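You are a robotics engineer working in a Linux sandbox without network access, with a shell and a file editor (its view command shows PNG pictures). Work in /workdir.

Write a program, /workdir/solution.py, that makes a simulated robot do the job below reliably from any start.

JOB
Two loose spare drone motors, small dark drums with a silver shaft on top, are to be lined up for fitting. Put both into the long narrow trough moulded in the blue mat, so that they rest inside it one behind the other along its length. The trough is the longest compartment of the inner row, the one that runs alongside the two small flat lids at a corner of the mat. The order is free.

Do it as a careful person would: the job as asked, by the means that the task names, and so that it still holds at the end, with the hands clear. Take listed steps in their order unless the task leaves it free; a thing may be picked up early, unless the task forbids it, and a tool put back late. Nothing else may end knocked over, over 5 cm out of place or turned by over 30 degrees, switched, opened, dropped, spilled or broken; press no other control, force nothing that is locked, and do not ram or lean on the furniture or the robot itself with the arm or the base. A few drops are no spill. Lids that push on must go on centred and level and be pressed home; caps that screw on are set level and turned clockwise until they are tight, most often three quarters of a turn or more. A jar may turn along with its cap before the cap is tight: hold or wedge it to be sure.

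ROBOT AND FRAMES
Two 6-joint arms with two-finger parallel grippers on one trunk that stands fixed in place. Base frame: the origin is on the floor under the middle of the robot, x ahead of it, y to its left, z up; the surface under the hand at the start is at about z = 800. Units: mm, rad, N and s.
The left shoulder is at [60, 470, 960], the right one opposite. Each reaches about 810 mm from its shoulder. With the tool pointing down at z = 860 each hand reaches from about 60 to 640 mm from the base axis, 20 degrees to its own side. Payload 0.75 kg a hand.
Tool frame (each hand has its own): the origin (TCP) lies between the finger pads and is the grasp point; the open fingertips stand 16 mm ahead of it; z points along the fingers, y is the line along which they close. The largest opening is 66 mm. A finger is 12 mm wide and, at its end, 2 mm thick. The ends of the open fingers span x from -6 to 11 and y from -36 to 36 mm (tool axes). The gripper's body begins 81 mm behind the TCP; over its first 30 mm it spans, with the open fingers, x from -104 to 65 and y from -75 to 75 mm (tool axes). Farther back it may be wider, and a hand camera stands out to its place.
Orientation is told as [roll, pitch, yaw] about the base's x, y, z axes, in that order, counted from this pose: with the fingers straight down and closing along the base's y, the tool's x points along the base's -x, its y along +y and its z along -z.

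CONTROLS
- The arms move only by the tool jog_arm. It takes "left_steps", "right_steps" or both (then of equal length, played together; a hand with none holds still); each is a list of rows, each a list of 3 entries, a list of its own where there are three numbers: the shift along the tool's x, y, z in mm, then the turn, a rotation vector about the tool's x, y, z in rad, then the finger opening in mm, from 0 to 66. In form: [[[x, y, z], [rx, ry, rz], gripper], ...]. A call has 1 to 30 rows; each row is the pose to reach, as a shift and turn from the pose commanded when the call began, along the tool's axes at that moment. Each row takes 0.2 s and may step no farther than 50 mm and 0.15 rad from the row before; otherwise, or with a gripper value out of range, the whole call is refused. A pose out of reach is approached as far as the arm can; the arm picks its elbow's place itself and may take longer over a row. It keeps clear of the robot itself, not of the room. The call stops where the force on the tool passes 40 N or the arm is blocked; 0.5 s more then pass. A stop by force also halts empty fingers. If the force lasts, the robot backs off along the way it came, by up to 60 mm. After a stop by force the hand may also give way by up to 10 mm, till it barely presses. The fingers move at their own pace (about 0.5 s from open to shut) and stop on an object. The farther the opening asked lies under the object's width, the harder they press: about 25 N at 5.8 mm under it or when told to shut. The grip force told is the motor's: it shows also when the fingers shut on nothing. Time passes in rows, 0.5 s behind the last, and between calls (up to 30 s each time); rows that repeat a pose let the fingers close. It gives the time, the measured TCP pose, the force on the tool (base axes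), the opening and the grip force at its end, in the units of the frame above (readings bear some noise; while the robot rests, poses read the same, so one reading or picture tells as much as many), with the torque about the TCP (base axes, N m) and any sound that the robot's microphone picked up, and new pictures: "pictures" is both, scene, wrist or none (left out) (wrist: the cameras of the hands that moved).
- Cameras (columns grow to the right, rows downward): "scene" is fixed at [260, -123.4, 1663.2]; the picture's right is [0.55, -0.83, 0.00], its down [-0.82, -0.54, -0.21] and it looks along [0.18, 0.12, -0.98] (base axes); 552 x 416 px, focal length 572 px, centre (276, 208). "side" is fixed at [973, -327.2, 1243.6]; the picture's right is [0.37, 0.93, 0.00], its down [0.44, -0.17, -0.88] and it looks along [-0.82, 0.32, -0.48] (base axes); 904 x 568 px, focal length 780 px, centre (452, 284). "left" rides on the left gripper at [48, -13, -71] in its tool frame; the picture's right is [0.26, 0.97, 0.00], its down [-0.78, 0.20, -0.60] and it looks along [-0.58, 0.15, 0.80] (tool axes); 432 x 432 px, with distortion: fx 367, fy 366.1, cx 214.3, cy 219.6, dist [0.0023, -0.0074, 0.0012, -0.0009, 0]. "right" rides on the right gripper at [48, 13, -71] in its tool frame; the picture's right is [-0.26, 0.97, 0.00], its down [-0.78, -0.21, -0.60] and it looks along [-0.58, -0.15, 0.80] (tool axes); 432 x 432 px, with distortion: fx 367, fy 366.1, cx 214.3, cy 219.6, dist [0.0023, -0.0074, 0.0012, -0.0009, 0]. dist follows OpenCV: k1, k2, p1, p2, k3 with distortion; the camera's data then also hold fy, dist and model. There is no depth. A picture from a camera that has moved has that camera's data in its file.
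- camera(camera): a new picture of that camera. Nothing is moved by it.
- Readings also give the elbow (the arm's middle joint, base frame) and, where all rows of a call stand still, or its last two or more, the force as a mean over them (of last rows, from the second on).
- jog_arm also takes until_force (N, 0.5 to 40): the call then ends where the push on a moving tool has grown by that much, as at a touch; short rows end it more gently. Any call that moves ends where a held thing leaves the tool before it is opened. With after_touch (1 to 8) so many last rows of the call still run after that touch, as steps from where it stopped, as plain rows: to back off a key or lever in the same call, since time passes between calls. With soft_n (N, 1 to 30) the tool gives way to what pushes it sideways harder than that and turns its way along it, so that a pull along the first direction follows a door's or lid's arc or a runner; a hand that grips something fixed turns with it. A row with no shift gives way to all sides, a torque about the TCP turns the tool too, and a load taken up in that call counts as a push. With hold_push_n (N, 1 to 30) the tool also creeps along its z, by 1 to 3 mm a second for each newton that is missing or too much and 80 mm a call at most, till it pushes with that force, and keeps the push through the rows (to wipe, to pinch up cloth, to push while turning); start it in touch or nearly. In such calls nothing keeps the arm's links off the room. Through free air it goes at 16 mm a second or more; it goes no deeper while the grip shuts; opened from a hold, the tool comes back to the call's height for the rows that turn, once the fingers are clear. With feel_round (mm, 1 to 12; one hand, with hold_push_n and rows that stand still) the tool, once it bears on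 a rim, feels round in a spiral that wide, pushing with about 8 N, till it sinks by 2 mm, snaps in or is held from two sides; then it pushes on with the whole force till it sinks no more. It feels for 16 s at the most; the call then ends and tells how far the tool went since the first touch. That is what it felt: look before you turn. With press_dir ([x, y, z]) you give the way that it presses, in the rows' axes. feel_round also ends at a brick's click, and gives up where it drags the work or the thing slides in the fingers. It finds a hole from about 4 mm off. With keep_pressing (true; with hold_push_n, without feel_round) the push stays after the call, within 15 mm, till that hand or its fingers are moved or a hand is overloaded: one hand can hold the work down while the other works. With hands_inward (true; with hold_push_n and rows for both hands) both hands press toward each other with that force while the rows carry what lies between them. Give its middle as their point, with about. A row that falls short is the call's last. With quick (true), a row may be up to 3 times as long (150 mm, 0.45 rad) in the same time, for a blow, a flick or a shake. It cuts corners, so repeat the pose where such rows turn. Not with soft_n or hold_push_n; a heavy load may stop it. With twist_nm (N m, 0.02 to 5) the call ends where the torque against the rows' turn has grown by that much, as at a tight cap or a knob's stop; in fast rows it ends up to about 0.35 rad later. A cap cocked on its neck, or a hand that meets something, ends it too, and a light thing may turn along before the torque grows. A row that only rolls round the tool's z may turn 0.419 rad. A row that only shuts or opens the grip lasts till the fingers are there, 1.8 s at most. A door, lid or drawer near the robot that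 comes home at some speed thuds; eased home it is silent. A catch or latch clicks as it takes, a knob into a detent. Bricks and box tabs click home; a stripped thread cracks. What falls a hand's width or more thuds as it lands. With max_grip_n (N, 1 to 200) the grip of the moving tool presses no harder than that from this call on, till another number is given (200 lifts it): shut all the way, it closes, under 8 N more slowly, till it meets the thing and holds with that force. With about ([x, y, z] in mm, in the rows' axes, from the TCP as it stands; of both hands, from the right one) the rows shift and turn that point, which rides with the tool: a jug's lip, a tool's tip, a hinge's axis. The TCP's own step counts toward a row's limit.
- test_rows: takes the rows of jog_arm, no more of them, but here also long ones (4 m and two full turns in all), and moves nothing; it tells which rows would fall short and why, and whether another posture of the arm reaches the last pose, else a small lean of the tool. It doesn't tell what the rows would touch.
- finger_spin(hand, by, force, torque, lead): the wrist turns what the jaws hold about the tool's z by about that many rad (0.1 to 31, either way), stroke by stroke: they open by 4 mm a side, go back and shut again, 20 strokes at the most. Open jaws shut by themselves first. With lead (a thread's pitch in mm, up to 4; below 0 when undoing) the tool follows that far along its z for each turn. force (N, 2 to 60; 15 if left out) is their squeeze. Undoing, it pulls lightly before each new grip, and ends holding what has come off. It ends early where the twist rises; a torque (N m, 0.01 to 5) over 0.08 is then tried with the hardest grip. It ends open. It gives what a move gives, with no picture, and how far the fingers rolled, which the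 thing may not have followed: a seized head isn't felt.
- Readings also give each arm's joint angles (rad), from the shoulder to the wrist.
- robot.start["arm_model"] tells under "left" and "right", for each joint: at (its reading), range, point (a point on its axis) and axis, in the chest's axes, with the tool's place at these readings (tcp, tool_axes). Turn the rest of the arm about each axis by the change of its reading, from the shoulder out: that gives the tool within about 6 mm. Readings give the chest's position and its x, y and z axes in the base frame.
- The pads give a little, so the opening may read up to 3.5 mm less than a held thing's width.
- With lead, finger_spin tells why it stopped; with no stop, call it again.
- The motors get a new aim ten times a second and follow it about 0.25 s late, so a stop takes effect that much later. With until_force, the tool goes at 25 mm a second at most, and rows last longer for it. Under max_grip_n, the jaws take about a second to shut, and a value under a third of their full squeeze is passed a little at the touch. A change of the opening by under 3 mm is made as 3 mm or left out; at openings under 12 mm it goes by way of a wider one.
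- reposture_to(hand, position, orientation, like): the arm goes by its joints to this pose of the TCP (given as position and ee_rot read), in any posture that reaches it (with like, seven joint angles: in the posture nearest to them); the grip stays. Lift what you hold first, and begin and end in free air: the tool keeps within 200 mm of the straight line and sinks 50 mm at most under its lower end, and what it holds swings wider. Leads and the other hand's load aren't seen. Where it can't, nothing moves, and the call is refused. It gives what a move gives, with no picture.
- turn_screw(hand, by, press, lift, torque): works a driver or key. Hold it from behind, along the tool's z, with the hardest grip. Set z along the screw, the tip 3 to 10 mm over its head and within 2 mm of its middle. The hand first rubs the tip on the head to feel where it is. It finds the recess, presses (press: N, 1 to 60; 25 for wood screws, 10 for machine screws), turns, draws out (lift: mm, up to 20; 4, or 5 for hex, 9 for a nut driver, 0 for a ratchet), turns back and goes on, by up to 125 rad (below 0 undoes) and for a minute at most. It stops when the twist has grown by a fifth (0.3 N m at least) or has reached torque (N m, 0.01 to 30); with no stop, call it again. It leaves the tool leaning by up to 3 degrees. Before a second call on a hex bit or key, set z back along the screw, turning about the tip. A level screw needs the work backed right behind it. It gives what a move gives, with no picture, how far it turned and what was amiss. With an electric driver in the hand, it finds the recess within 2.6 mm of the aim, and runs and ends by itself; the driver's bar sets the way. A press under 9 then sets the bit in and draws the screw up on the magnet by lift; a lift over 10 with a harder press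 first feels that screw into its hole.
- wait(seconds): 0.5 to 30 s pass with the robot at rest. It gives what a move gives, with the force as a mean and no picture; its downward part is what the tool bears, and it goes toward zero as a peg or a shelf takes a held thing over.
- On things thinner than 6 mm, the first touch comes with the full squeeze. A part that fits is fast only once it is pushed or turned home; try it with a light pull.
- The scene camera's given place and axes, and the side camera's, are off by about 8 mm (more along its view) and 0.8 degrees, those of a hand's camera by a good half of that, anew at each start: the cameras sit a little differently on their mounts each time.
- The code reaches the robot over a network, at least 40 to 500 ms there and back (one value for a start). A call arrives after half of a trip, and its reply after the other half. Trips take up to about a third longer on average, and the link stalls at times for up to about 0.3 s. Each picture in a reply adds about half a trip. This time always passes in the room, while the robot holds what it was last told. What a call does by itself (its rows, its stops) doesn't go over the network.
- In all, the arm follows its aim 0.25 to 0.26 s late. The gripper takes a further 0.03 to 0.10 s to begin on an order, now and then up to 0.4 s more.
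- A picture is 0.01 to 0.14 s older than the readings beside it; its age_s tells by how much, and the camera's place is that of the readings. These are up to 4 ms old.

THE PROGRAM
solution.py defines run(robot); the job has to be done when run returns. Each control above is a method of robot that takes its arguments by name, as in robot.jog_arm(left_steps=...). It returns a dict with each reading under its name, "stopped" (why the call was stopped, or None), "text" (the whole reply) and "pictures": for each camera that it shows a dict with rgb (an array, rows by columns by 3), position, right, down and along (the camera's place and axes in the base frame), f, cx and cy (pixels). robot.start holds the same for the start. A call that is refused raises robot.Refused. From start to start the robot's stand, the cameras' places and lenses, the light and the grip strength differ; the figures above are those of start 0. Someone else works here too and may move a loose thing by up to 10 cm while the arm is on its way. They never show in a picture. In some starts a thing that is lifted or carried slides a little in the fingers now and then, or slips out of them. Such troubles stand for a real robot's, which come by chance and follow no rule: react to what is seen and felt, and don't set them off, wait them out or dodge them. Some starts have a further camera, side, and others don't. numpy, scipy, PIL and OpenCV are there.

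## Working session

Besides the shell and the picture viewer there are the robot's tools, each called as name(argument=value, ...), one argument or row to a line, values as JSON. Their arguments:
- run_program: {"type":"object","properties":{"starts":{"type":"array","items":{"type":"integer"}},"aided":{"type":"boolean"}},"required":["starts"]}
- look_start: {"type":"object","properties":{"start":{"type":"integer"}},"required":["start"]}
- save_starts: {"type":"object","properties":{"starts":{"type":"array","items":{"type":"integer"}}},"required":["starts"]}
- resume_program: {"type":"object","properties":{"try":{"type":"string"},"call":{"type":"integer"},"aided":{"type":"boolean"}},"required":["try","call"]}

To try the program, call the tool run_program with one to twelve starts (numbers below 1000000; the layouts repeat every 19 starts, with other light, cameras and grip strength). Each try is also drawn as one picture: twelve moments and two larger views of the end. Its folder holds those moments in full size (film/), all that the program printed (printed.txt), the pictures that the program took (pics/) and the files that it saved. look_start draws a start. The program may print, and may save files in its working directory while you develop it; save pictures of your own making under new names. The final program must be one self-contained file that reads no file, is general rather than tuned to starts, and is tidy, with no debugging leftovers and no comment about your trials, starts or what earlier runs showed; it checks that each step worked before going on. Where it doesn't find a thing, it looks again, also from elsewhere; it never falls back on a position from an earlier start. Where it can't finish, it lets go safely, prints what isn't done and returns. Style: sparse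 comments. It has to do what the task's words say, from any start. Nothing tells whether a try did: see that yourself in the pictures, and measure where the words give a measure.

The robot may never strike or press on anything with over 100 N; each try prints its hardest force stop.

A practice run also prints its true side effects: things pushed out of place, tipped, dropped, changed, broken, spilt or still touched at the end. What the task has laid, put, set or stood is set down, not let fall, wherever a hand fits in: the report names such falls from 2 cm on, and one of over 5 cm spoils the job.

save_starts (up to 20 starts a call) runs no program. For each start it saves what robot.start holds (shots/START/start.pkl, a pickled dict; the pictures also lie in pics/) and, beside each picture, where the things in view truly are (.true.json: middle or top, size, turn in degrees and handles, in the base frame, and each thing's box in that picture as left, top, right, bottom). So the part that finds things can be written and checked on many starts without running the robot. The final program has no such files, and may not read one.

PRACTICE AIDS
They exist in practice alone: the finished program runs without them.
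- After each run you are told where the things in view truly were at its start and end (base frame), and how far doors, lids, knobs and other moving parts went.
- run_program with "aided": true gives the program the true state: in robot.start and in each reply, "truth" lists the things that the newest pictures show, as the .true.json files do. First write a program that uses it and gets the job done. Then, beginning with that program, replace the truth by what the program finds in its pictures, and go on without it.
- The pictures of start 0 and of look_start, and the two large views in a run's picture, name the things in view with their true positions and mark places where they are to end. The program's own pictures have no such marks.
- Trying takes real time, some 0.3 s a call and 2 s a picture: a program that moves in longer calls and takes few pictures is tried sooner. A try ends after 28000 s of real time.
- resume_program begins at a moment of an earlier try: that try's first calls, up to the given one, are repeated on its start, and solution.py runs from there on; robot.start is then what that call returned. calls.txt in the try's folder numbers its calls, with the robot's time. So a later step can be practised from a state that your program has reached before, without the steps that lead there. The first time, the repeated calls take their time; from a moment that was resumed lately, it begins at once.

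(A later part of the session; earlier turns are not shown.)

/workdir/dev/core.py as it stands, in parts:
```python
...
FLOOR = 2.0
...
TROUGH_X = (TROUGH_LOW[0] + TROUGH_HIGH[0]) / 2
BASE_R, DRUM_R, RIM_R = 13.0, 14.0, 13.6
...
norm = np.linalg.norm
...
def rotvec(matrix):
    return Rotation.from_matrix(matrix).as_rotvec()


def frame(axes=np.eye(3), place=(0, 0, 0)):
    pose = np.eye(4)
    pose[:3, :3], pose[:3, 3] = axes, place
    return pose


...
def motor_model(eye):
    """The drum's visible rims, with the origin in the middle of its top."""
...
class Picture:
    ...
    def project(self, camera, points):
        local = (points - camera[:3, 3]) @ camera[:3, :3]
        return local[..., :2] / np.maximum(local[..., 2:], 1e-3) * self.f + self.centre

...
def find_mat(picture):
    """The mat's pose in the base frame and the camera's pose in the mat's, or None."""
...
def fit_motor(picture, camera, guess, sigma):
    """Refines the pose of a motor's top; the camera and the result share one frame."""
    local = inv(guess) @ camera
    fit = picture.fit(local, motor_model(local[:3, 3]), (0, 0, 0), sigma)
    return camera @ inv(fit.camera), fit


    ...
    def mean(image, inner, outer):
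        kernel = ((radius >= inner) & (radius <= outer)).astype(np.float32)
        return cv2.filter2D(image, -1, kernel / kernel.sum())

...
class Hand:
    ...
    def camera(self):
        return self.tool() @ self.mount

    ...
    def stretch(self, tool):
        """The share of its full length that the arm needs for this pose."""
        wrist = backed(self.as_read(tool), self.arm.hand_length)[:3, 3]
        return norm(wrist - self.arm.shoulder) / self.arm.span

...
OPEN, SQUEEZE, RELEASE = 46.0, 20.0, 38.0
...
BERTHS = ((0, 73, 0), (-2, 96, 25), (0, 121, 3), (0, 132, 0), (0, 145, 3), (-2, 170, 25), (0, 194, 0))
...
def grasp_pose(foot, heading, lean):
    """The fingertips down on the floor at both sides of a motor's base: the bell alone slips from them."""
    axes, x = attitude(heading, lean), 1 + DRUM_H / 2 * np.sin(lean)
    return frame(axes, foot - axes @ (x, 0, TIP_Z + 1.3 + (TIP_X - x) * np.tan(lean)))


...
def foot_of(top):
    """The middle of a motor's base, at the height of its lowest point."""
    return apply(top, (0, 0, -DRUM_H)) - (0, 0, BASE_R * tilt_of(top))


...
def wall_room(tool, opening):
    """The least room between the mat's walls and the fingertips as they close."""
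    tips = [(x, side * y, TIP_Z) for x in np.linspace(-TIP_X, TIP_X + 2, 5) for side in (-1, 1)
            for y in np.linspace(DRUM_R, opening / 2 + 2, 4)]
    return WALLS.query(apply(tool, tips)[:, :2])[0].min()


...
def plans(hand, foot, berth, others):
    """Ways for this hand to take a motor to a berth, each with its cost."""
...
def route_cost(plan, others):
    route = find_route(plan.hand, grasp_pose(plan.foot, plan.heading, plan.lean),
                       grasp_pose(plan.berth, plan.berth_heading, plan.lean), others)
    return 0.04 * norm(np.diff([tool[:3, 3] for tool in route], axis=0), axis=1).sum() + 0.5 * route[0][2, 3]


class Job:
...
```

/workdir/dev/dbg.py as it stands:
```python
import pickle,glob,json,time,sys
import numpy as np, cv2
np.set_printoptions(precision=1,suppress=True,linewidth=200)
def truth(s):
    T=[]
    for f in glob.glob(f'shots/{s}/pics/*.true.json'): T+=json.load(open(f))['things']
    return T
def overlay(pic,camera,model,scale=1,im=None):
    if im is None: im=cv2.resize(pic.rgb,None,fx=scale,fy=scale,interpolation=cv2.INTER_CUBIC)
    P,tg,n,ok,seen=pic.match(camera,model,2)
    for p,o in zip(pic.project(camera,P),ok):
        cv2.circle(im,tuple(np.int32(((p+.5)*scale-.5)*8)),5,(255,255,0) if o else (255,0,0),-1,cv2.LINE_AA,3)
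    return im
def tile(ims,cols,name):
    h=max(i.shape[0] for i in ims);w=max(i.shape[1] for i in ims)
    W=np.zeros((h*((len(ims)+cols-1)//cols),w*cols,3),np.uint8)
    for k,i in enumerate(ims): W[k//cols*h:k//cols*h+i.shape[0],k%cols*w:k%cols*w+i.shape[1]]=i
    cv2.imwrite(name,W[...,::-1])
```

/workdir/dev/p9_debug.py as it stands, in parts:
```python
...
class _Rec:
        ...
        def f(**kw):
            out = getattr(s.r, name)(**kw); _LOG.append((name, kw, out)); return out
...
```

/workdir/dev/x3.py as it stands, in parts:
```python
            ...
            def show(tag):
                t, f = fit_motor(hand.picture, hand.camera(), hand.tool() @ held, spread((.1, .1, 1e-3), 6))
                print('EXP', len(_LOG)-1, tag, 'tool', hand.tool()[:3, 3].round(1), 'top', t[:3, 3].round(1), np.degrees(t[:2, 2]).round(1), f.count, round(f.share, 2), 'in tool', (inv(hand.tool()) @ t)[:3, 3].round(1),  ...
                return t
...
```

View /tmp/show.png

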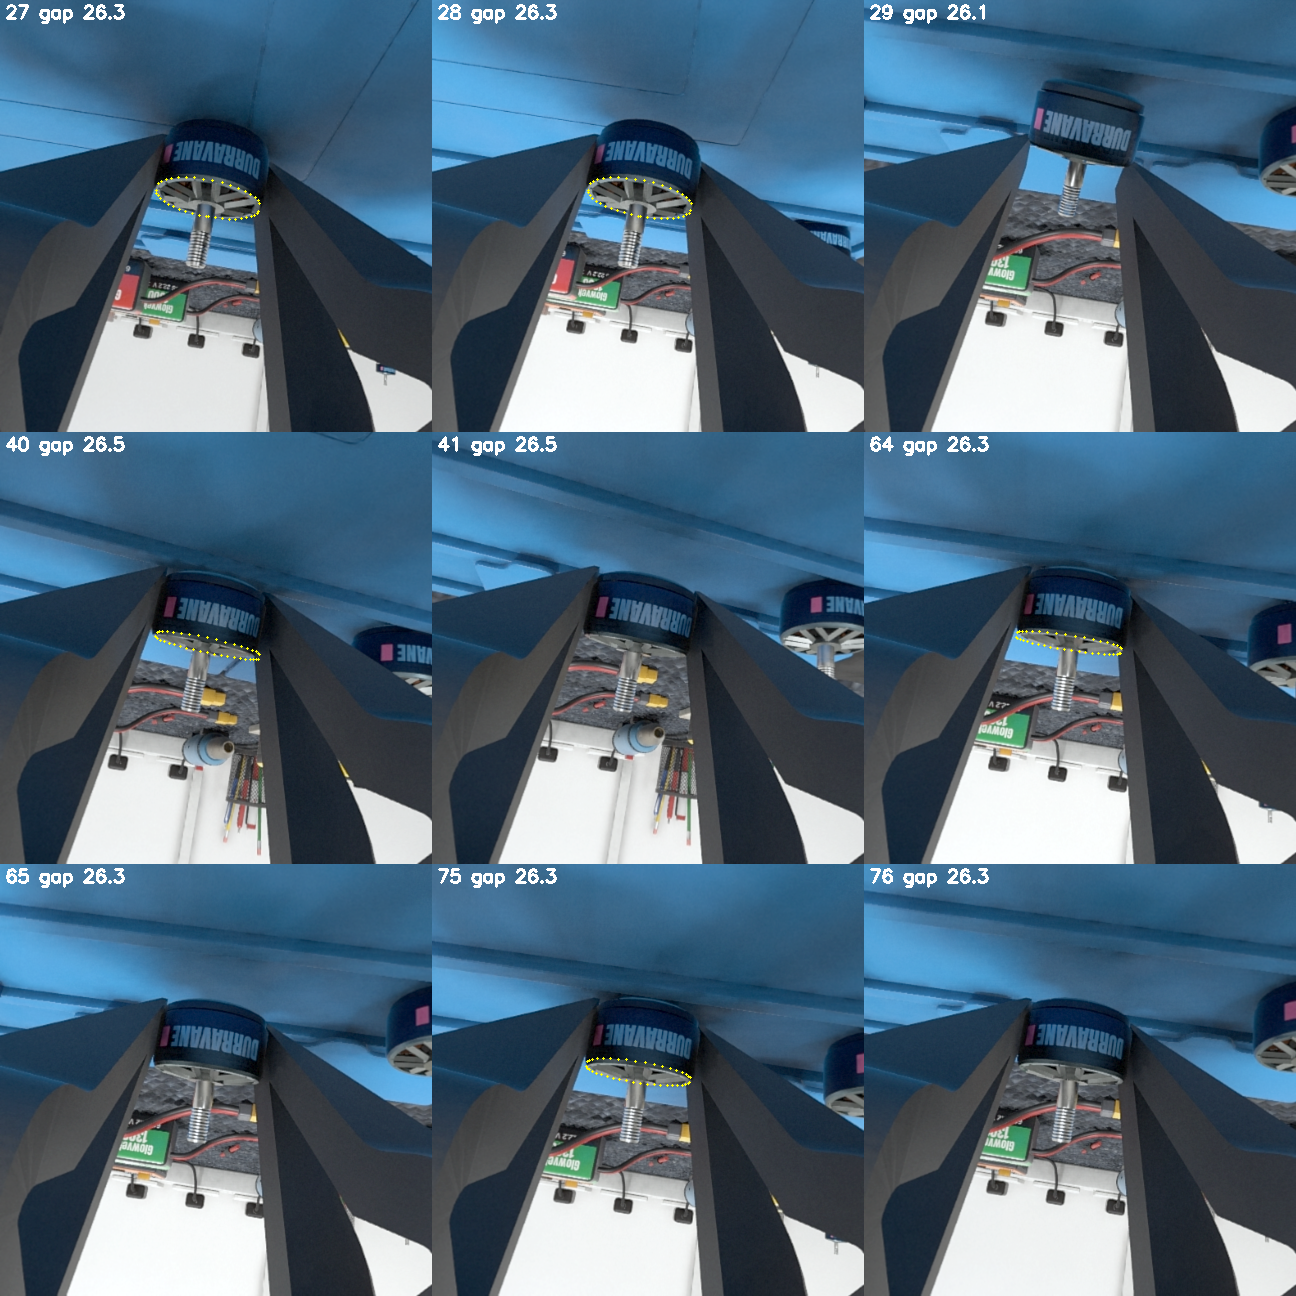

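```bash
cd /workdir && cat > dev/t14.py <<'EOF'
import sys; sys.path.insert(0,'dev')
from dbg import *
from core import *
rows=[]
for run in sorted(glob.glob('runs/009_*')):
    LOG,LOOKS=pickle.load(open(f'{run}/log.pkl','rb'))
    for L in LOOKS:
        if not L['tops']: continue
        pic=Picture(LOG[L['call']][2]['pictures'][L['side']])
        for g,s,t in L['tops']:
            top,fit=fit_motor(pic,L['camera'],g,s)
            width=2*RIM_R*pic.f[0]/norm(fit.camera[:3,3])/3
            eye=fit.camera[:3,3]; el=np.degrees(np.arctan2(eye[2],norm(eye[:2])))
            rows.append((run[5:],L['call'],s[3],t is not None,fit.count,fit.count/width,fit.share,el,norm(top[:3,3]-g[:3,3])))
for r in rows:
    if not r[3] or r[5]<1.3 or r[6]<0.8: print('%s #%d sig%.0f ok=%s n=%d n/w=%.2f share=%.2f el=%.0f moved=%.1f'%r)
print(len(rows))
EOF
python3 dev/t14.py
```

```text
009_start2 #6 sig4 ok=False n=0 n/w=0.00 share=0.00 el=53 moved=0.0
009_start5 #17 sig4 ok=True n=40 n/w=1.78 share=0.78 el=56 moved=1.9
009_start5 #29 sig2 ok=False n=10 n/w=0.29 share=0.27 el=13 moved=4.1
009_start5 #29 sig6 ok=False n=15 n/w=0.44 share=0.23 el=19 moved=1.0
009_start5 #30 sig2 ok=False n=14 n/w=0.41 share=0.38 el=13 moved=3.9
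009_start5 #30 sig6 ok=False n=16 n/w=0.47 share=0.25 el=19 moved=1.0
009_start5 #40 sig2 ok=True n=48 n/w=1.38 share=0.72 el=6 moved=1.6
009_start5 #41 sig2 ok=False n=33 n/w=0.95 share=0.92 el=5 moved=1.2
009_start5 #41 sig6 ok=False n=5 n/w=0.15 share=0.14 el=10 moved=2.5
009_start5 #42 sig2 ok=False n=33 n/w=0.95 share=0.92 el=5 moved=1.2
009_start5 #42 sig6 ok=False n=1 n/w=0.03 share=0.03 el=8 moved=0.8
009_start5 #52 sig2 ok=True n=49 n/w=1.45 share=0.78 el=5 moved=3.1
009_start5 #65 sig2 ok=False n=36 n/w=1.04 share=1.00 el=6 moved=0.3
009_start5 #65 sig6 ok=False n=4 n/w=0.12 share=0.11 el=7 moved=1.1
009_start5 #66 sig2 ok=False n=36 n/w=1.03 share=1.00 el=6 moved=0.3
009_start5 #66 sig6 ok=False n=4 n/w=0.12 share=0.11 el=9 moved=0.8
009_start5 #76 sig2 ok=False n=35 n/w=1.02 share=0.97 el=8 moved=0.7
009_start5 #76 sig6 ok=False n=3 n/w=0.09 share=0.08 el=10 moved=0.7
009_start5 #77 sig2 ok=False n=35 n/w=1.02 share=0.97 el=8 moved=0.7
009_start5 #77 sig6 ok=False n=12 n/w=0.36 share=0.19 el=5 moved=8.2
009_start5 #87 sig2 ok=False n=33 n/w=0.98 share=0.92 el=8 moved=0.1
009_start5 #87 sig6 ok=False n=30 n/w=0.90 share=0.40 el=-15 moved=11.9
009_start5 #88 sig2 ok=False n=34 n/w=1.01 share=0.94 el=9 moved=0.1
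009_start5 #88 sig6 ok=False n=4 n/w=0.12 share=0.11 el=10 moved=0.3
009_start5 #99 sig2 ok=False n=37 n/w=1.06 share=1.00 el=9 moved=0.8
009_start5 #99 sig6 ok=False n=5 n/w=0.15 share=0.13 el=12 moved=2.6
009_start5 #100 sig2 ok=False n=37 n/w=1.06 share=1.00 el=9 moved=0.8
009_start5 #100 sig6 ok=False n=3 n/w=0.09 share=0.08 el=13 moved=2.3
009_start5 #124 sig2 ok=False n=37 n/w=1.09 share=1.00 el=10 moved=0.8
009_start5 #124 sig6 ok=False n=1 n/w=0.03 share=0.03 el=14 moved=0.2
009_start5 #125 sig2 ok=False n=36 n/w=1.06 share=0.97 el=10 moved=0.8
009_start5 #125 sig6 ok=False n=7 n/w=0.21 share=0.11 el=8 moved=8.6
318
```

```bash
cd /workdir && for s in 0 1 2 3 4 5; do echo "== $s"; grep -E "^(pick|plan|set down|place|held)" runs/009_start$s/trace.txt | head -34 | cut -c1-110 | grep -v held; done; ls runs/009_start0 runs/009_start0/pics | head -40
```

```text
== 0
plan right [ 12. 115.   2.] [89.25 73.    2.  ] [16. 12. 12.]
pick 90 [ 13.8 115.1   0.9] [0.5 0.7] [-3.5  2.1 90.2] -82.4
pick 42 [ 14.1 115.2   0.9] [-0.7 -0.1] [-0.4  1.4 41.5] -37.0
pick 10 [ 14.1 115.2   1.2] [-0.7 -0.1] [1.4 0.6 8.6] -5.8
pick -3.5 [ 14.4 115.1   1.1] [-0.8 -0.3] [0.7 1.2 0.1] 2.6
place 15.0 [-3.6  1.5 12.1]
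place 7.0 [-1.1  0.3  5.8]
place -3.5 [ 0.6 -0.5 -0.6]
set down at [92.3 72.8 -0. ] [-1.3 -0. ]
plan right [ -8. 185.   2.] [ 89.25 132.     2.  ] [16. 12. 12.]
pick 90 [ -5.6 185.5   0.3] [0.2 0.5] [ 1.5  5.2 89.9] -83.6
pick 42 [ -5.5 185.2   0.5] [-0.8  0.2] [ 0.3  2.  40.9] -36.7
pick 10 [ -5.7 185.3   1. ] [-0.8 -0. ] [ 1.8  0.6 10. ] -7.2
pick -3.5 [ -5.1 185.6   0.7] [-0.9 -0.2] [ 0.4 -0.7  0.4] 2.4
place 15.0 [-2.4  1.8 13.4]
place 7.0 [0.7 0.2 7.3]
place -3.5 [ 0.2  2.4 -0.1]
set down at [ 90.2 132.8   0.8] [-1.6  1.9]
== 1
plan right [ 14. 114.   2.] [89.25 73.    2.  ] [16. 12. 12.]
pick 90 [ 14.6 115.6   0. ] [0.2 0.3] [-1.3  1.1 90.8] -83.9
pick 42 [ 15.5 115.7  -0.6] [-1.2 -0.2] [-0.5  0.5 41.4] -36.9
pick 10 [ 14.7 115.7   0.5] [-0.8 -0.2] [0.7 0.9 8.3] -5.3
pick -3.5 [ 15.1 115.5   0.4] [-0.9 -0.2] [ 0.7 -0.8  0.5] 2.2
place 15.0 [-3.6 -1.8 10.2]
place 7.0 [-1.6  2.1  6.7]
place -3.5 [-0.6  2.2 -0.9]
set down at [89.7 75.3 -0.8] [-0.9  1. ]
plan right [ -6. 187.   0.] [ 89.25 132.     2.  ] [25. 12. 12.]
pick 90 [ -4.2 185.6  -0.7] [-0.7  0.3] [ 2.1 -2.8 90.1] -79.6
pick 42 [ -4.2 186.2  -0. ] [-0.9  0.3] [ 0.7  1.5 41.3] -34.9
pick 10 [ -4.3 186.3   0.5] [-0.7  0.1] [0.8 1.8 7.8] -4.5
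pick -3.5 [ -3.8 186.1   0.4] [-0.7  0.1] [1.1 0.1 0.2] 2.3
plan right [ 48. 154.   2.] [ 89.25 132.     2.  ] [28. 12. 12.]
pick 90 [ 48.4 155.5   0.1] [-0.4  0.3] [ 2.   1.  94.5] -81.0
pick 42 [ 48.7 155.8   0.2] [-0.9  0.3] [ 2.9  1.6 42.1] -35.6
pick 10 [ 48.7 155.6   0.7] [-1.1  0. ] [-0.   1.5  9.6] -5.4
pick -3.5 [ 48.2 155.6   1. ] [-1. -0.] [ 2.7  0.3 -0.4] 2.1
place 15.0 [-4.  -3.3 14.7]
place 7.0 [ 1.9 -2.3  7.5]
place -3.5 [ 0.4  0.9 -0.5]
== 2
plan left [ -8. 185.   2.] [ 89.25 194.     2.  ] [ 16. -12. -12.]
pick 90 [ -5.1 186.3  -0.9] [ 1.4 -0.6] [-0.1  1.  92.8] -85.1
plan right [ 12. 116.   2.] [89.25 73.    2.  ] [22. 12. 12.]
pick 90 [ 14.6 115.4   0.4] [0.6 0.2] [-3.6 -0.9 89.9] -78.9
pick 42 [ 15.1 115.2   0.4] [-0.7 -0.1] [-0.9  0.6 42.4] -36.2
pick 10 [ 15.3 115.    0.4] [-0.9 -0.2] [ 0.2 -0.4 10.2] -6.6
pick -3.5 [ 15.5 114.7   0.5] [-1.  -0.2] [ 0.6 -1.   1. ] 1.8
place 15.0 [-0.8 -0.3 13.7]
place 7.0 [0.6 0.2 6.5]
place -3.5 [-0.1  2.1 -1.2]
set down at [90.1 76.2 -0.5] [-1.3 -1.3]
plan left [-86. 180.   2.] [ 89.25 194.     2.  ] [ 19. -12. -12.]
pick 90 [-83.9 180.4  -0.4] [ 1.1 -0. ] [ 4.1  0.8 94.1] -86.3
pick 42 [-83.1 180.5  -0.4] [-1. -0.] [ 1.2 -1.1 43. ] -38.2
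pick 10 [-82.9 180.5   0.1] [-1.1  0.6] [-0.2 -2.1  9.3] -5.8
pick -3.5 [-83.  180.6   0.3] [-1.   0.3] [-1.1 -0.6  1.4] 1.9
place 15.0 [-3.7 -1.1  8.8]
place 7.0 [-0.2 -1.8  5.8]
place -3.5 [ 0.5 -0.1 -0.9]
set down at [ 91.5 193.2  -0.7] [-3.7  1.1]
== 3
plan right [ 12. 115.   2.] [89.25 73.    2.  ] [16. 12. 12.]
pick 90 [ 14.2 115.5   0.4] [0.5 0. ] [-3.3  1.2 91. ] -83.7
pick 42 [ 15.1 115.3  -0.1] [-0.7  0.1] [ 0.5  1.3 41. ] -36.8
pick 10 [ 15.2 115.4   0.2] [-0.9 -0.2] [-0.1 -0.8  8.7] -5.5
pick -3.5 [ 15.2 115.3   0.3] [-1.  -0.2] [-0.6 -2.1  0.7] 2.4
place 15.0 [-0.9 -1.5 11.5]
place 7.0 [-1.6  1.8  5.8]
place -3.5 [ 1.   2.2 -0.8]
set down at [91.5 76.6 -0.8] [-2.3 -3.4]
plan right [ -7. 186.   1.] [ 89.25 132.     2.  ] [16. 12. 12.]
pick 90 [ -4.8 185.6  -0.6] [0.1 0.4] [-2.3 -4.9 89.9] -83.1
pick 42 [ -4.7 186.2  -0.4] [-0.8  0.2] [ 3.2 -0.4 43.5] -39.8
pick 10 [ -4.9 186.4   0.5] [-0.5  0.1] [1.1 0.5 7.9] -5.1
pick -3.5 [ -4.5 186.5   0.3] [-0.7 -0.1] [ 0.8 -0.9 -0.1] 2.7
place 15.0 [-1.5 -3.2 12.6]
place 7.0 [ 0.7 -1.2  5.6]
place -3.5 [ 1.2  2.3 -0.8]
set down at [ 91.5 132.    0.4] [-1.8  1.4]
== 4
plan right [ 12. 114.   2.] [89.25 73.    2.  ] [16. 12. 12.]
pick 90 [ 14.1 115.4   0.9] [0.5 0.7] [-1.5  1.2 90.7] -83.4
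pick 42 [ 15.4 115.4  -0. ] [-0.9  0.3] [-1.9  0.8 41. ] -36.2
pick 10 [ 15.1 115.6   0.6] [-0.9 -0. ] [-0.1  0.5  8.5] -5.3
pick -3.5 [ 15.9 115.5   0.2] [-1.2 -0.2] [-1.  -0.8  1.1] 2.2
place 15.0 [-1.8 -1.4  9.6]
place -3.5 [ 1.1 -0.6 -1.9]
set down at [90.6 73.5 -0.6] [-1.4  0.3]
plan right [ -6. 186.   0.] [ 89.25 132.     2.  ] [25. 12. 12.]
pick 90 [ -3.8 185.7  -0.7] [-0.5  0.6] [ 0.9  0.2 89.8] -78.7
pick 42 [ -3.7 185.8  -0.2] [-1.   0.3] [-1.5  1.2 40.2] -33.0
pick 10 [ -2.9 185.9  -0.2] [-1.1  0.2] [0.9 1.1 8.9] -5.5
pick -3.5 [ -3.  185.9   0.1] [-1.1  0.2] [ 1.4 -0.9  0.4] 2.1
place 15.0 [-4.3 -2.2 11.9]
place 7.0 [-0.1 -0.6  6.7]
place -3.5 [-0.3  2.  -1.3]
set down at [ 89.5 134.8  -0.5] [-2.4  1. ]
== 5
plan left [ -8. 184.   2.] [ 89.25 194.     2.  ] [ 22. -12. -12.]
pick 90 [ -4.9 186.1  -0.5] [ 1.  -0.2] [-1.   4.6 94. ] -83.0
pick 42 [ -4.4 186.1  -0.3] [-0.5  0.3] [-2.7 -1.2 39.9] -33.3
pick 10 [ -3.4 185.7  -0.7] [-1.2  0.4] [ 0.7 -0.2  9.3] -5.9
pick -3.5 [ -3.6 185.8  -0.3] [-1.   0.3] [-0.7  0.3  0.6] 2.6
place 15.0 [-5.3 -1.7  9.5]
place 7.0 [ 1.9 -1.   6.9]
place -3.5 [-0.5 -3.  -0.8]
set down at [ 89.5 189.4   0.2] [-7.8  2.3]
plan left [ 89. 189.   1.] [ 89.25 194.     2.  ] [ 25. -12. -12.]
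pick 90 [ 88.8 190.   -1.2] [-0.3  0.3] [ 1.5  3.1 92.4] -81.6
plan left [ 14. 117.   1.] [ 89.25 132.     2.  ] [ 37. -12. -12.]
pick 90 [ 15.4 115.7   0.5] [-0.   0.3] [-1.1 -5.1 93.4] -71.8
pick 42 [ 16.  116.3   0.7] [-0.5  0.3] [-1.8 -1.1 40.8] -28.8
pick 10 [ 16.3 116.4   1.1] [-0.8  0.1] [-0.1  0.   8.4] -3.6
pick -3.5 [ 16.3 116.7   1.3] [-0.8 -0. ] [0.3 2.1 0.7] 2.4
plan left [ 79. 128.   0.] [ 89.25 132.     2.  ] [ 37.  -0. -12.]
pick 90 [ 78.5 128.3   0.3] [13.  -0.1] [-1.7 -1.  89.3] -50.3
pick 42 [ 77.7 128.3   1.5] [12.6 -0.2] [-0.8 -1.2 38.5] -18.3
pick 10 [ 77.3 128.6   1.9] [12.6 -0.3] [0.6 0.6 8.4] 0.1
pick -3.5 [ 75.  128.8   2.5] [12.5 -0.4] [ 1.3 -0.3 -2.1] 6.3
plan left [ 80. 130.  -0.] [ 89.25 132.     2.  ] [ 37. -12. -12.]
pick 90 [ 79.7 129.3  -0.1] [12.1 -0. ] [ 3.5 -2.1 92.4] -57.1
pick 42 [ 78.9 129.9   1.1] [12.1  0. ] [-1.5 -0.9 39.3] -18.8
pick 10 [ 77.4 130.5   2.2] [11.9  0. ] [-1.7 -1.1  7.3] 2.3
pick -3.5 [ 76.5 130.    2.6] [12.2  0.1] [2.2 3.  2. ] 3.0
runs/009_start0:
calls.txt
film
film.png
log.pkl
pics
printed.txt
solution.py
trace.txt

runs/009_start0/pics:
000_left.json
000_left.png
000_right.json
000_right.png
000_scene.json
000_scene.png
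000_side.json
000_side.png
004_scene.json
004_scene.png
005_right.json
005_right.png
007_right.json
007_right.png
008_right.json
008_right.png
010_right.json
010_right.png
011_right.json
011_right.png
014_right.json
014_right.png
015_right.json
015_right.png
017_right.json
017_right.png
018_right.json
018_right.png
020_right.json
```

```bash
cd /workdir && cat dev/t13.py; tail -32 runs/009_start5/trace.txt | cut -c1-170
```

```text
import sys; sys.path.insert(0,'dev')
from core import *; from dbg import *
class R: pass
for s in (0,1,2):
    r=R(); r.start=pickle.load(open(f'shots/{s}/start.pkl','rb'))
    job=Job(r)
    for h in job.hands: h.mat=frame(place=(447.5,(-225,-175,-125)[s],800))
    print([[round(h.stretch(frame(attitude(0.4*h.bearing(v),0.25),v)),2) for v in np.array(VIEWS,float)] for h in job.hands])
    job.motors=[Motor(np.array([12.,115,2]),False),Motor(np.array([-8.,185,2]),False)]
    for k in range(2):
        t=time.time(); p=job.plan(); 
        print(s,p.hand.arm.side,p.foot,p.berth,np.degrees(p[3:]),round(p.hand.stretch(grasp_pose(p.foot,p.heading,p.lean)),3),round(p.hand.stretch(grasp_pose(p.berth,p.berth_heading,p.lean)),3),[x[:3,3].round() for x in find_route(p.hand, grasp_pose(p.foot,p.heading,p.lean),grasp_pose(p.berth,p.berth_heading,p.lean),job.others(p.foot))],round(time.time()-t,1))
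        job.forget(p.foot); job.motors.append(Motor(p.berth,True)); job.active=p.hand
pick -3.5 [ 87.  126.6   1.5] [8.1 0.6] [ 0.1 -0.7  0.8] 4.2
      look False offset [12.8  9.8 -1.4] twist [ 1.1 -0.8 -1.4] tool [ 81.7 130.   19. ] sag [2, -4, -6, 1, 5, 1]
held [-6.9  0.7  5.1] [ 87.6 127.3   1.5] [ 7.6 -0.5] 4.8
   #124 t279.2 left by [ 0.  0. 15.] miss [-0.2  1.1 -1.5] F [-1.9, 2.4, -7.6] gap 26.3 32.0
      look False offset [12.8  9.8 -1.4] twist [ 1.1 -0.8 -1.4] tool [ 81.5 131.1  32.5] sag [2, -5, -6, 2, 3, -1]
Trouble: the motor has slipped.
      look False offset [12.8  9.8 -1.4] twist [ 1.1 -0.8 -1.4] tool [ 81.7 130.5  33.9] sag [2, -5, -6, 2, 3, -1]
   #128 t286.0 left by [-24.3  11.   34.8] miss [-1.1 -2.4  3.7] F [16.0, -18.6, -4.9] gap 38.2 0.1
      look True offset [11.2  8.4 -1.1] twist [ 0.5 -0.2 -1.8] tool [ 54.5 137.1  73.9] sag [1, -3, -4, -1, 3, 2]
plan left [ 87. 126.   0.] [ 89.25 132.     2.  ] [ 37. -24. -12.]
   #129 t288.7 left by [-22.7  13.8  15.9] miss [-0.8 -1.   2.4] F [14.2, -18.6, -2.1] gap 46.3 0.2
      look True offset [11.3  8.8 -1.3] twist [ 0.7 -0.2 -1.8] tool [ 31.1 150.2  92. ] sag [0, -1, -4, -2, 2, 0]
pick 90 [ 86.9 126.2   0.2] [ 7.9 -0. ] [ 1.   1.2 92.5] -61.8
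   #130 t291.5 left by [ 27.4 -11.4 -40.8] miss [ 0.4  2.5 -4.2] F [-14.1, 15.2, 2.0] gap 46.3 0.0
      look True offset [11.8  9.3 -1.3] twist [ 0.7 -0.4 -1.7] tool [ 59.3 141.9  47. ] sag [1, -2, -9, -2, 6, -6]
pick 42 [ 86.2 126.5   1.2] [8.4 0.2] [-2.7 -3.3 37.7] -20.1
   #131 t294.5 left by [ 15.9 -10.6 -20.5] miss [ 0.1  0.9 -1.2] F [-15.6, 18.9, 2.8] gap 46.3 0.0
      look False offset [11.8  9.3 -1.3] twist [ 0.7 -0.4 -1.7] tool [ 75.4 132.3  25.3] sag [0, -3, -9, 2, 5, -7]
pick 10 [ 85.6 127.1   1.5] [8.5 0.1] [-0.6 -0.6  8.5] -0.6
   #132 t297.2 left by [ 4.9 -2.8 -9.9] miss [ 1.3 -0.7  3.5] F [-16.0, 17.0, 7.3] gap 46.3 0.1
      look True offset [12.8  9.6 -1.3] twist [ 1.1 -0.7 -1.4] tool [ 82.6 129.1  18.9] sag [0, -3, -9, 2, 5, -7]
pick -3.5 [ 86.5 127.5   1.6] [8.1 0.4] [ 1.2  0.1 -1.1] 4.8
      look False offset [12.8  9.6 -1.3] twist [ 1.1 -0.7 -1.4] tool [ 84.2 129.2  19.8] sag [0, -3, -9, 2, 5, -7]
held [-6.   0.6  3.2] [ 88.7 127.5   3.4] [ 6.7 -2.1] 5.5
Trouble: the left arm was stopped: stopped in row 5 (left hand): the held thing left the tool; the commanded pose is now the measured one.
      look True offset [11.8  8.4 -1.1] twist [ 0.5 -0.4 -1.8] tool [ 83.1 128.5  39.2] sag [0, -3, -9, 2, 5, -7]
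   #137 t307.2 left by [ 0.  -0.  -8.7] miss [ 1.3 -2.   4.9] F [-2.7, 1.5, 6.9] gap 20.2 0.1
   #140 t311.3 left by [-24.6  10.7  33.8] miss [ 1.8 -1.3  2.8] F [15.8, -18.4, -5.1] gap 38.2 0.0
      look True offset [11.4  8.7 -1.2] twist [ 0.6 -0.2 -1.7] tool [ 62.8 137.2  72.3] sag [1, -3, -6, 4, 5, -5]
   #141 t317.1 left by [-211.9  361.2  146.5] miss [-0.6  2.   4.3] F [8.8, -4.6, 2.1] gap 38.2 0.1
loose [Motor(foot=array([ 83.5, 121. ,   2. ]), seated=True), Motor(foot=array([ 85.5, 189. ,   2. ]), seated=True)]
Both motors rest in the trough.
```

```bash
cd /workdir && cat > dev/t15.py <<'EOF'
import sys; sys.path.insert(0,'dev')
from core import *; from dbg import *
class R: pass
r=R(); r.start=pickle.load(open(f'shots/5/start.pkl','rb'))
LOG,LOOKS=pickle.load(open('runs/009_start5/log.pkl','rb'))
job=Job(r)
print(LOOKS[0]['mat'], LOOKS[14]['error'])
for h in job.hands: h.mat=LOOKS[0]['mat']
job.hands[0].error=LOOKS[14]['error']
foot=np.array([14,117,1.]); others=[np.array([89,190,1.])]
for h in job.hands:
  for a,b,t in BERTHS[:5]:
    berth=np.array([TROUGH_X+a,b,FLOOR])
    for c,p in sorted(plans(h,foot,berth,others),key=lambda o:o[0])[:2]:
        print(h.arm.side,b,t,round(c,1),round(route_cost(p,others),1),np.degrees(p[3:]).round(),round(h.stretch(grasp_pose(berth,p.berth_heading,p.lean)),3),round(wall_room(grasp_pose(berth,p.berth_heading,p.lean),RELEASE),1))
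for s in range(20):
    st=pickle.load(open(f'shots/{s}/start.pkl','rb'))
    m=find_mat(Picture(st['pictures']['scene']))
    print(s, None if m is None else (m[0][:2,3], np.degrees(rotvec(m[0][:3,:3]))[2].round(1)), st['chest position'], list(st['pictures']))
EOF
python3 dev/t15.py
```

```text
[[   1.     0.     0.   460. ]
 [  -0.     1.    -0.  -119.6]
 [  -0.     0.     1.   800. ]
 [   0.     0.     0.     1. ]] (array([[ 1.,  0., -0.],
       [-0.,  1., -0.],
       [ 0.,  0.,  1.]]), array([11.8,  7.2, -2.5]))
left 96 25 49.1 19.8 [ 37. -24. -24.] 0.956 4.2
left 121 3 44.8 19.7 [ 37. -12. -12.] 0.951 5.8
left 121 3 45.3 19.9 [ 34. -24. -24.] 0.941 2.2
left 132 0 41.1 19.8 [ 37. -12. -12.] 0.937 5.8
left 132 0 41.2 19.9 [ 34. -12. -12.] 0.949 5.8
left 145 3 48.7 19.9 [37. -0. -0.] 0.951 6.0
left 145 3 50.1 20.1 [34. -0. -0.] 0.961 6.0
right 73 0 31.2 20.5 [28. 12. 12.] 0.932 3.6
right 73 0 32.0 20.4 [31. 12. 12.] 0.918 3.7
right 96 25 35.5 20.0 [31. 24. 24.] 0.926 4.2
right 96 25 35.5 20.1 [28. 24. 24.] 0.941 4.2
right 121 3 42.1 19.7 [37. 24. 24.] 0.929 4.0
right 121 3 42.2 19.9 [34. 24. 24.] 0.943 4.0
right 132 0 48.8 19.8 [37. 24. 24.] 0.943 2.2
right 132 0 50.1 19.9 [34. 24. 24.] 0.957 2.2
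right 145 3 53.8 19.9 [37. 24. 24.] 0.959 2.2
0 (array([ 447.7, -216.6]), np.float64(0.1)) [0.0, -0.1, 960.0] ['scene', 'right', 'left', 'side']
1 (array([ 435.7, -174.4]), np.float64(-0.3)) [-0.0, -0.1, 959.9] ['scene', 'right', 'left', 'side']
2 (array([ 438.8, -122.2]), np.float64(0.1)) [-0.0, -0.2, 960.0] ['scene', 'right', 'left', 'side']
3 (array([ 436.2, -217.6]), np.float64(-0.5)) [0.1, 0.1, 959.9] ['scene', 'right', 'left', 'side']
4 (array([ 448.8, -171.7]), np.float64(-0.1)) [-0.2, -0.2, 960.0] ['scene', 'right', 'left', 'side']
5 (array([ 460.2, -119.6]), np.float64(-0.2)) [0.1, 0.0, 959.8] ['scene', 'right', 'left', 'side']
6 (array([ 441.1, -216. ]), np.float64(-0.1)) [0.1, -0.1, 960.0] ['scene', 'right', 'left', 'side']
7 (array([ 452. , -178.4]), np.float64(0.4)) [-0.0, -0.1, 960.0] ['scene', 'right', 'left', 'side']
8 (array([ 429.6, -128.8]), np.float64(0.2)) [-0.0, 0.1, 960.0] ['scene', 'right', 'left', 'side']
9 (array([ 438.7, -229. ]), np.float64(-0.7)) [-0.0, -0.1, 960.0] ['scene', 'right', 'left', 'side']
10 (array([ 445.8, -164.6]), np.float64(-0.1)) [0.0, -0.0, 960.1] ['scene', 'right', 'left', 'side']
11 (array([ 429.7, -127.4]), np.float64(-0.5)) [-0.1, 0.1, 959.9] ['scene', 'right', 'left', 'side']
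12 (array([ 444.7, -224.2]), np.float64(0.8)) [0.1, 0.1, 960.2] ['scene', 'right', 'left', 'side']
13 (array([ 457.2, -176.3]), np.float64(0.8)) [-0.0, 0.1, 960.0] ['scene', 'right', 'left', 'side']
14 (array([ 440.6, -114.2]), np.float64(0.3)) [0.2, -0.0, 959.8] ['scene', 'right', 'left', 'side']
15 (array([ 452.1, -166.7]), np.float64(0.2)) [-0.1, -0.1, 960.2] ['scene', 'right', 'left', 'side']
16 (array([ 441.4, -139.9]), np.float64(0.7)) [0.2, 0.1, 959.9] ['scene', 'right', 'left', 'side']
17 (array([ 453.3, -179.7]), np.float64(0.2)) [-0.1, -0.1, 960.2] ['scene', 'right', 'left', 'side']
18 (array([ 447. , -127.6]), np.float64(0.0)) [0.1, -0.1, 960.1] ['scene', 'right', 'left', 'side']
19 (array([ 465.2, -230.3]), np.float64(0.6)) [-0.2, -0.0, 960.0] ['scene', 'right', 'left', 'side']
```

```bash
cd /workdir && cat > dev/t16.py <<'EOF'
import sys; sys.path.insert(0,'dev')
from dbg import *
import core
from core import *
T=np.array([[12.5,115,18],[-7.5,185,18]])
cases=[]
for run in sorted(glob.glob('runs/009_*')):
    LOG,LOOKS=pickle.load(open(f'{run}/log.pkl','rb'))
    for L in LOOKS:
        if not L['tops'] or not L['ok'] or LOG[L['call']][2][L['side']+'_finger_gap']<40: continue
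        g,s,t=L['tops'][0]
        if t is None: continue
        d=norm(T-t[:3,3],axis=1)
        if d.min()<7: cases.append((Picture(LOG[L['call']][2]['pictures'][L['side']]),L['camera'],T[d.argmin()],s,L['mount']))
print(len(cases))
for R in (13.6,13.4,13.3,13.2,13.1):
    core.RIM_R=R
    E=[];D=[]
    for pic,cam,t,s,m in cases:
        top,fit=fit_motor(pic,cam,frame(place=t+(1,0,-1)),s)
        E.append(np.r_[top[:3,3]-t,np.degrees(top[:2,2]),fit.share*10]); D.append(norm(cam[:3,3]-t))
    E=np.array(E);D=np.array(D)
    for lo,hi in ((0,100),(100,118),(118,160),(160,250)):
        k=(D>lo)&(D<hi); print(R,lo,k.sum(),E[k].mean(0),E[k].std(0))
EOF
python3 dev/t16.py; python3 -c "
import json
for t in json.load(open('shots/0/pics/000_scene.true.json'))['things']:
    if 'motor' in str(t) or 'tray' in str(t): print(t)"
```

```text
45
13.6 0 19 [ 2.6  0.7 -1.2 -0.7 -0.   9.1] [0.7 0.6 0.4 0.2 0.2 0.2]
13.6 100 5 [ 2.4  0.4 -1.2 -0.8  0.   9.6] [0.9 0.4 0.3 0.1 0.2 0.3]
13.6 118 9 [ 2.6  0.9 -1.6 -0.6  0.2  9.9] [0.2 0.4 0.4 0.2 0.2 0.1]
13.6 160 12 [ 2.6  0.7 -2.2  0.1  0.2  9.4] [0.5 0.2 0.5 0.3 0.3 0.5]
13.4 0 19 [ 1.6  0.7 -0.5 -0.8 -0.   9.1] [0.6 0.6 0.4 0.2 0.2 0.2]
13.4 100 5 [ 1.3  0.3 -0.3 -0.9  0.   9.7] [0.8 0.4 0.4 0.1 0.2 0.3]
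13.4 118 9 [ 1.5  0.8 -0.6 -0.8  0.2  9.9] [0.2 0.5 0.2 0.2 0.2 0.1]
13.4 160 12 [ 1.9  0.7 -1.1 -0.7  0.1  9.4] [0.4 0.2 0.5 0.3 0.3 0.5]
13.3 0 19 [ 1.1  0.7 -0.1 -0.8 -0.1  9.1] [0.6 0.6 0.4 0.2 0.2 0.2]
13.3 100 5 [ 0.8  0.3  0.2 -1.  -0.   9.7] [0.8 0.4 0.5 0.1 0.2 0.3]
13.3 118 9 [ 1.   0.8 -0.1 -0.9  0.2  9.9] [0.2 0.5 0.2 0.3 0.2 0.1]
13.3 160 12 [ 1.5  0.7 -0.6 -1.2  0.1  9.5] [0.4 0.3 0.5 0.4 0.3 0.4]
13.2 0 19 [ 0.6  0.7  0.3 -0.8 -0.1  9.1] [0.5 0.6 0.4 0.2 0.2 0.2]
13.2 100 5 [ 0.3  0.3  0.7 -1.  -0.   9.7] [0.7 0.4 0.6 0.1 0.2 0.2]
13.2 118 9 [ 0.4  0.8  0.5 -1.   0.1  9.9] [0.2 0.6 0.2 0.3 0.2 0.1]
13.2 160 12 [ 1.1  0.7 -0.1 -1.6  0.   9.4] [0.4 0.3 0.5 0.4 0.3 0.5]
13.1 0 19 [ 0.1  0.7  0.7 -0.9 -0.1  9.1] [0.5 0.6 0.4 0.2 0.2 0.2]
13.1 100 5 [-0.2  0.2  1.2 -1.1 -0.1  9.8] [0.7 0.4 0.7 0.1 0.2 0.2]
13.1 118 9 [-0.1  0.8  1.  -1.2  0.1  9.9] [0.2 0.6 0.2 0.3 0.2 0.1]
13.1 160 12 [ 0.7  0.7  0.4 -2.   0.   9.4] [0.4 0.3 0.5 0.5 0.3 0.5]
{'name': 'spare motor', 'centre': [440.0, -40.0, 804.0], 'size': [26.0, 26.0, 3.0], 'yaw': -90.0, 'tilt': 0, 'foot_top_z': [802.0, 805.0], 'box': [284, 191, 299, 205]}
{'name': 'long mat tray', 'top': [536.0, -92.0, 802.0], 'size': [166.0, 36.0], 'yaw': -90.0}
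{'name': 'spare motor', 'centre': [460.0, -110.0, 804.0], 'size': [26.0, 26.0, 3.0], 'yaw': -90.0, 'tilt': 0, 'foot_top_z': [802.0, 805.0], 'box': [329, 205, 345, 219]}
{'name': "spare motor's bell", 'centre': [440.0, -40.0, 813.0], 'moves': 'turns', 'axis': [0.0, 0.0, 1.0], 'pivot': [440.0, -40.0, 806.0], 'now': -0.0, 'shut_open': [0.0, 360.0], 'box': [282, 189, 301, 208]}
{'name': "spare motor's bell", 'centre': [460.0, -110.0, 813.0], 'moves': 'turns', 'axis': [0.0, 0.0, 1.0], 'pivot': [460.0, -110.0, 806.0], 'now': -0.0, 'shut_open': [0.0, 360.0], 'box': [327, 203, 346, 222]}
```

```bash
cd /workdir && cat > dev/t17.py <<'EOF'
import sys; sys.path.insert(0,'dev')
from dbg import *
import core
from core import *
core.RIM_R=13.25
ims=[]
for run in sorted(glob.glob('runs/009_*')):
    LOG,LOOKS=pickle.load(open(f'{run}/log.pkl','rb'))
    for L in LOOKS:
        if not L['tops'] or not 36<LOG[L['call']][2][L['side']+'_finger_gap']<40 or len(ims)>=12: continue
        g,s,t=L['tops'][0]
        if t is None: continue
        pic=Picture(LOG[L['call']][2]['pictures'][L['side']]); cam=L['camera']
        top,fit=fit_motor(pic,cam,g,s)
        im=overlay(pic,fit.camera,motor_model(fit.camera[:3,3]),3)
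        c=(pic.project(cam,top[:3,3])*3).astype(int)
        im=np.pad(im,((160,160),(160,160),(0,0)))[c[1]:c[1]+320,c[0]:c[0]+320].copy()
        cv2.putText(im,f"{run[-1]} #{L['call']} {np.degrees(top[:2,2]).round(1)} {fit.share:.2f}",(5,18),0,0.6,(255,255,255),2)
        print(run,L['call'],foot_of(top),np.degrees(top[:2,2]))
        ims.append(im)
tile(ims,4,'/tmp/show.png')
EOF
python3 dev/t17.py
```

```text
runs/009_start0 17 [91.2 72.8  1.8] [-2.2 -0.3]
runs/009_start0 30 [ 89.4 133.1   2.3] [-2.8  1. ]
runs/009_start1 17 [88.6 75.5  1. ] [-1.9  0.6]
runs/009_start1 29 [87.8 75.7  2.1] [-1.   0.4]
runs/009_start1 45 [ 89.7 133.2   1.1] [-1.8 -0.2]
runs/009_start2 24 [88.8 76.1  0.9] [-2.2 -1.4]
runs/009_start2 39 [ 90.7 193.4   0.5] [-5.3  0.8]
runs/009_start3 17 [90.3 76.7  1.1] [-3.3 -4. ]
runs/009_start3 30 [ 90.5 132.4   2. ] [-2.5  0. ]
runs/009_start4 16 [89.7 73.7  0.8] [-2.8 -0.3]
runs/009_start4 29 [ 88.  134.9   1. ] [-3.1  0.6]
runs/009_start5 17 [ 88.3 188.8   1.2] [-8.   4.6]
```

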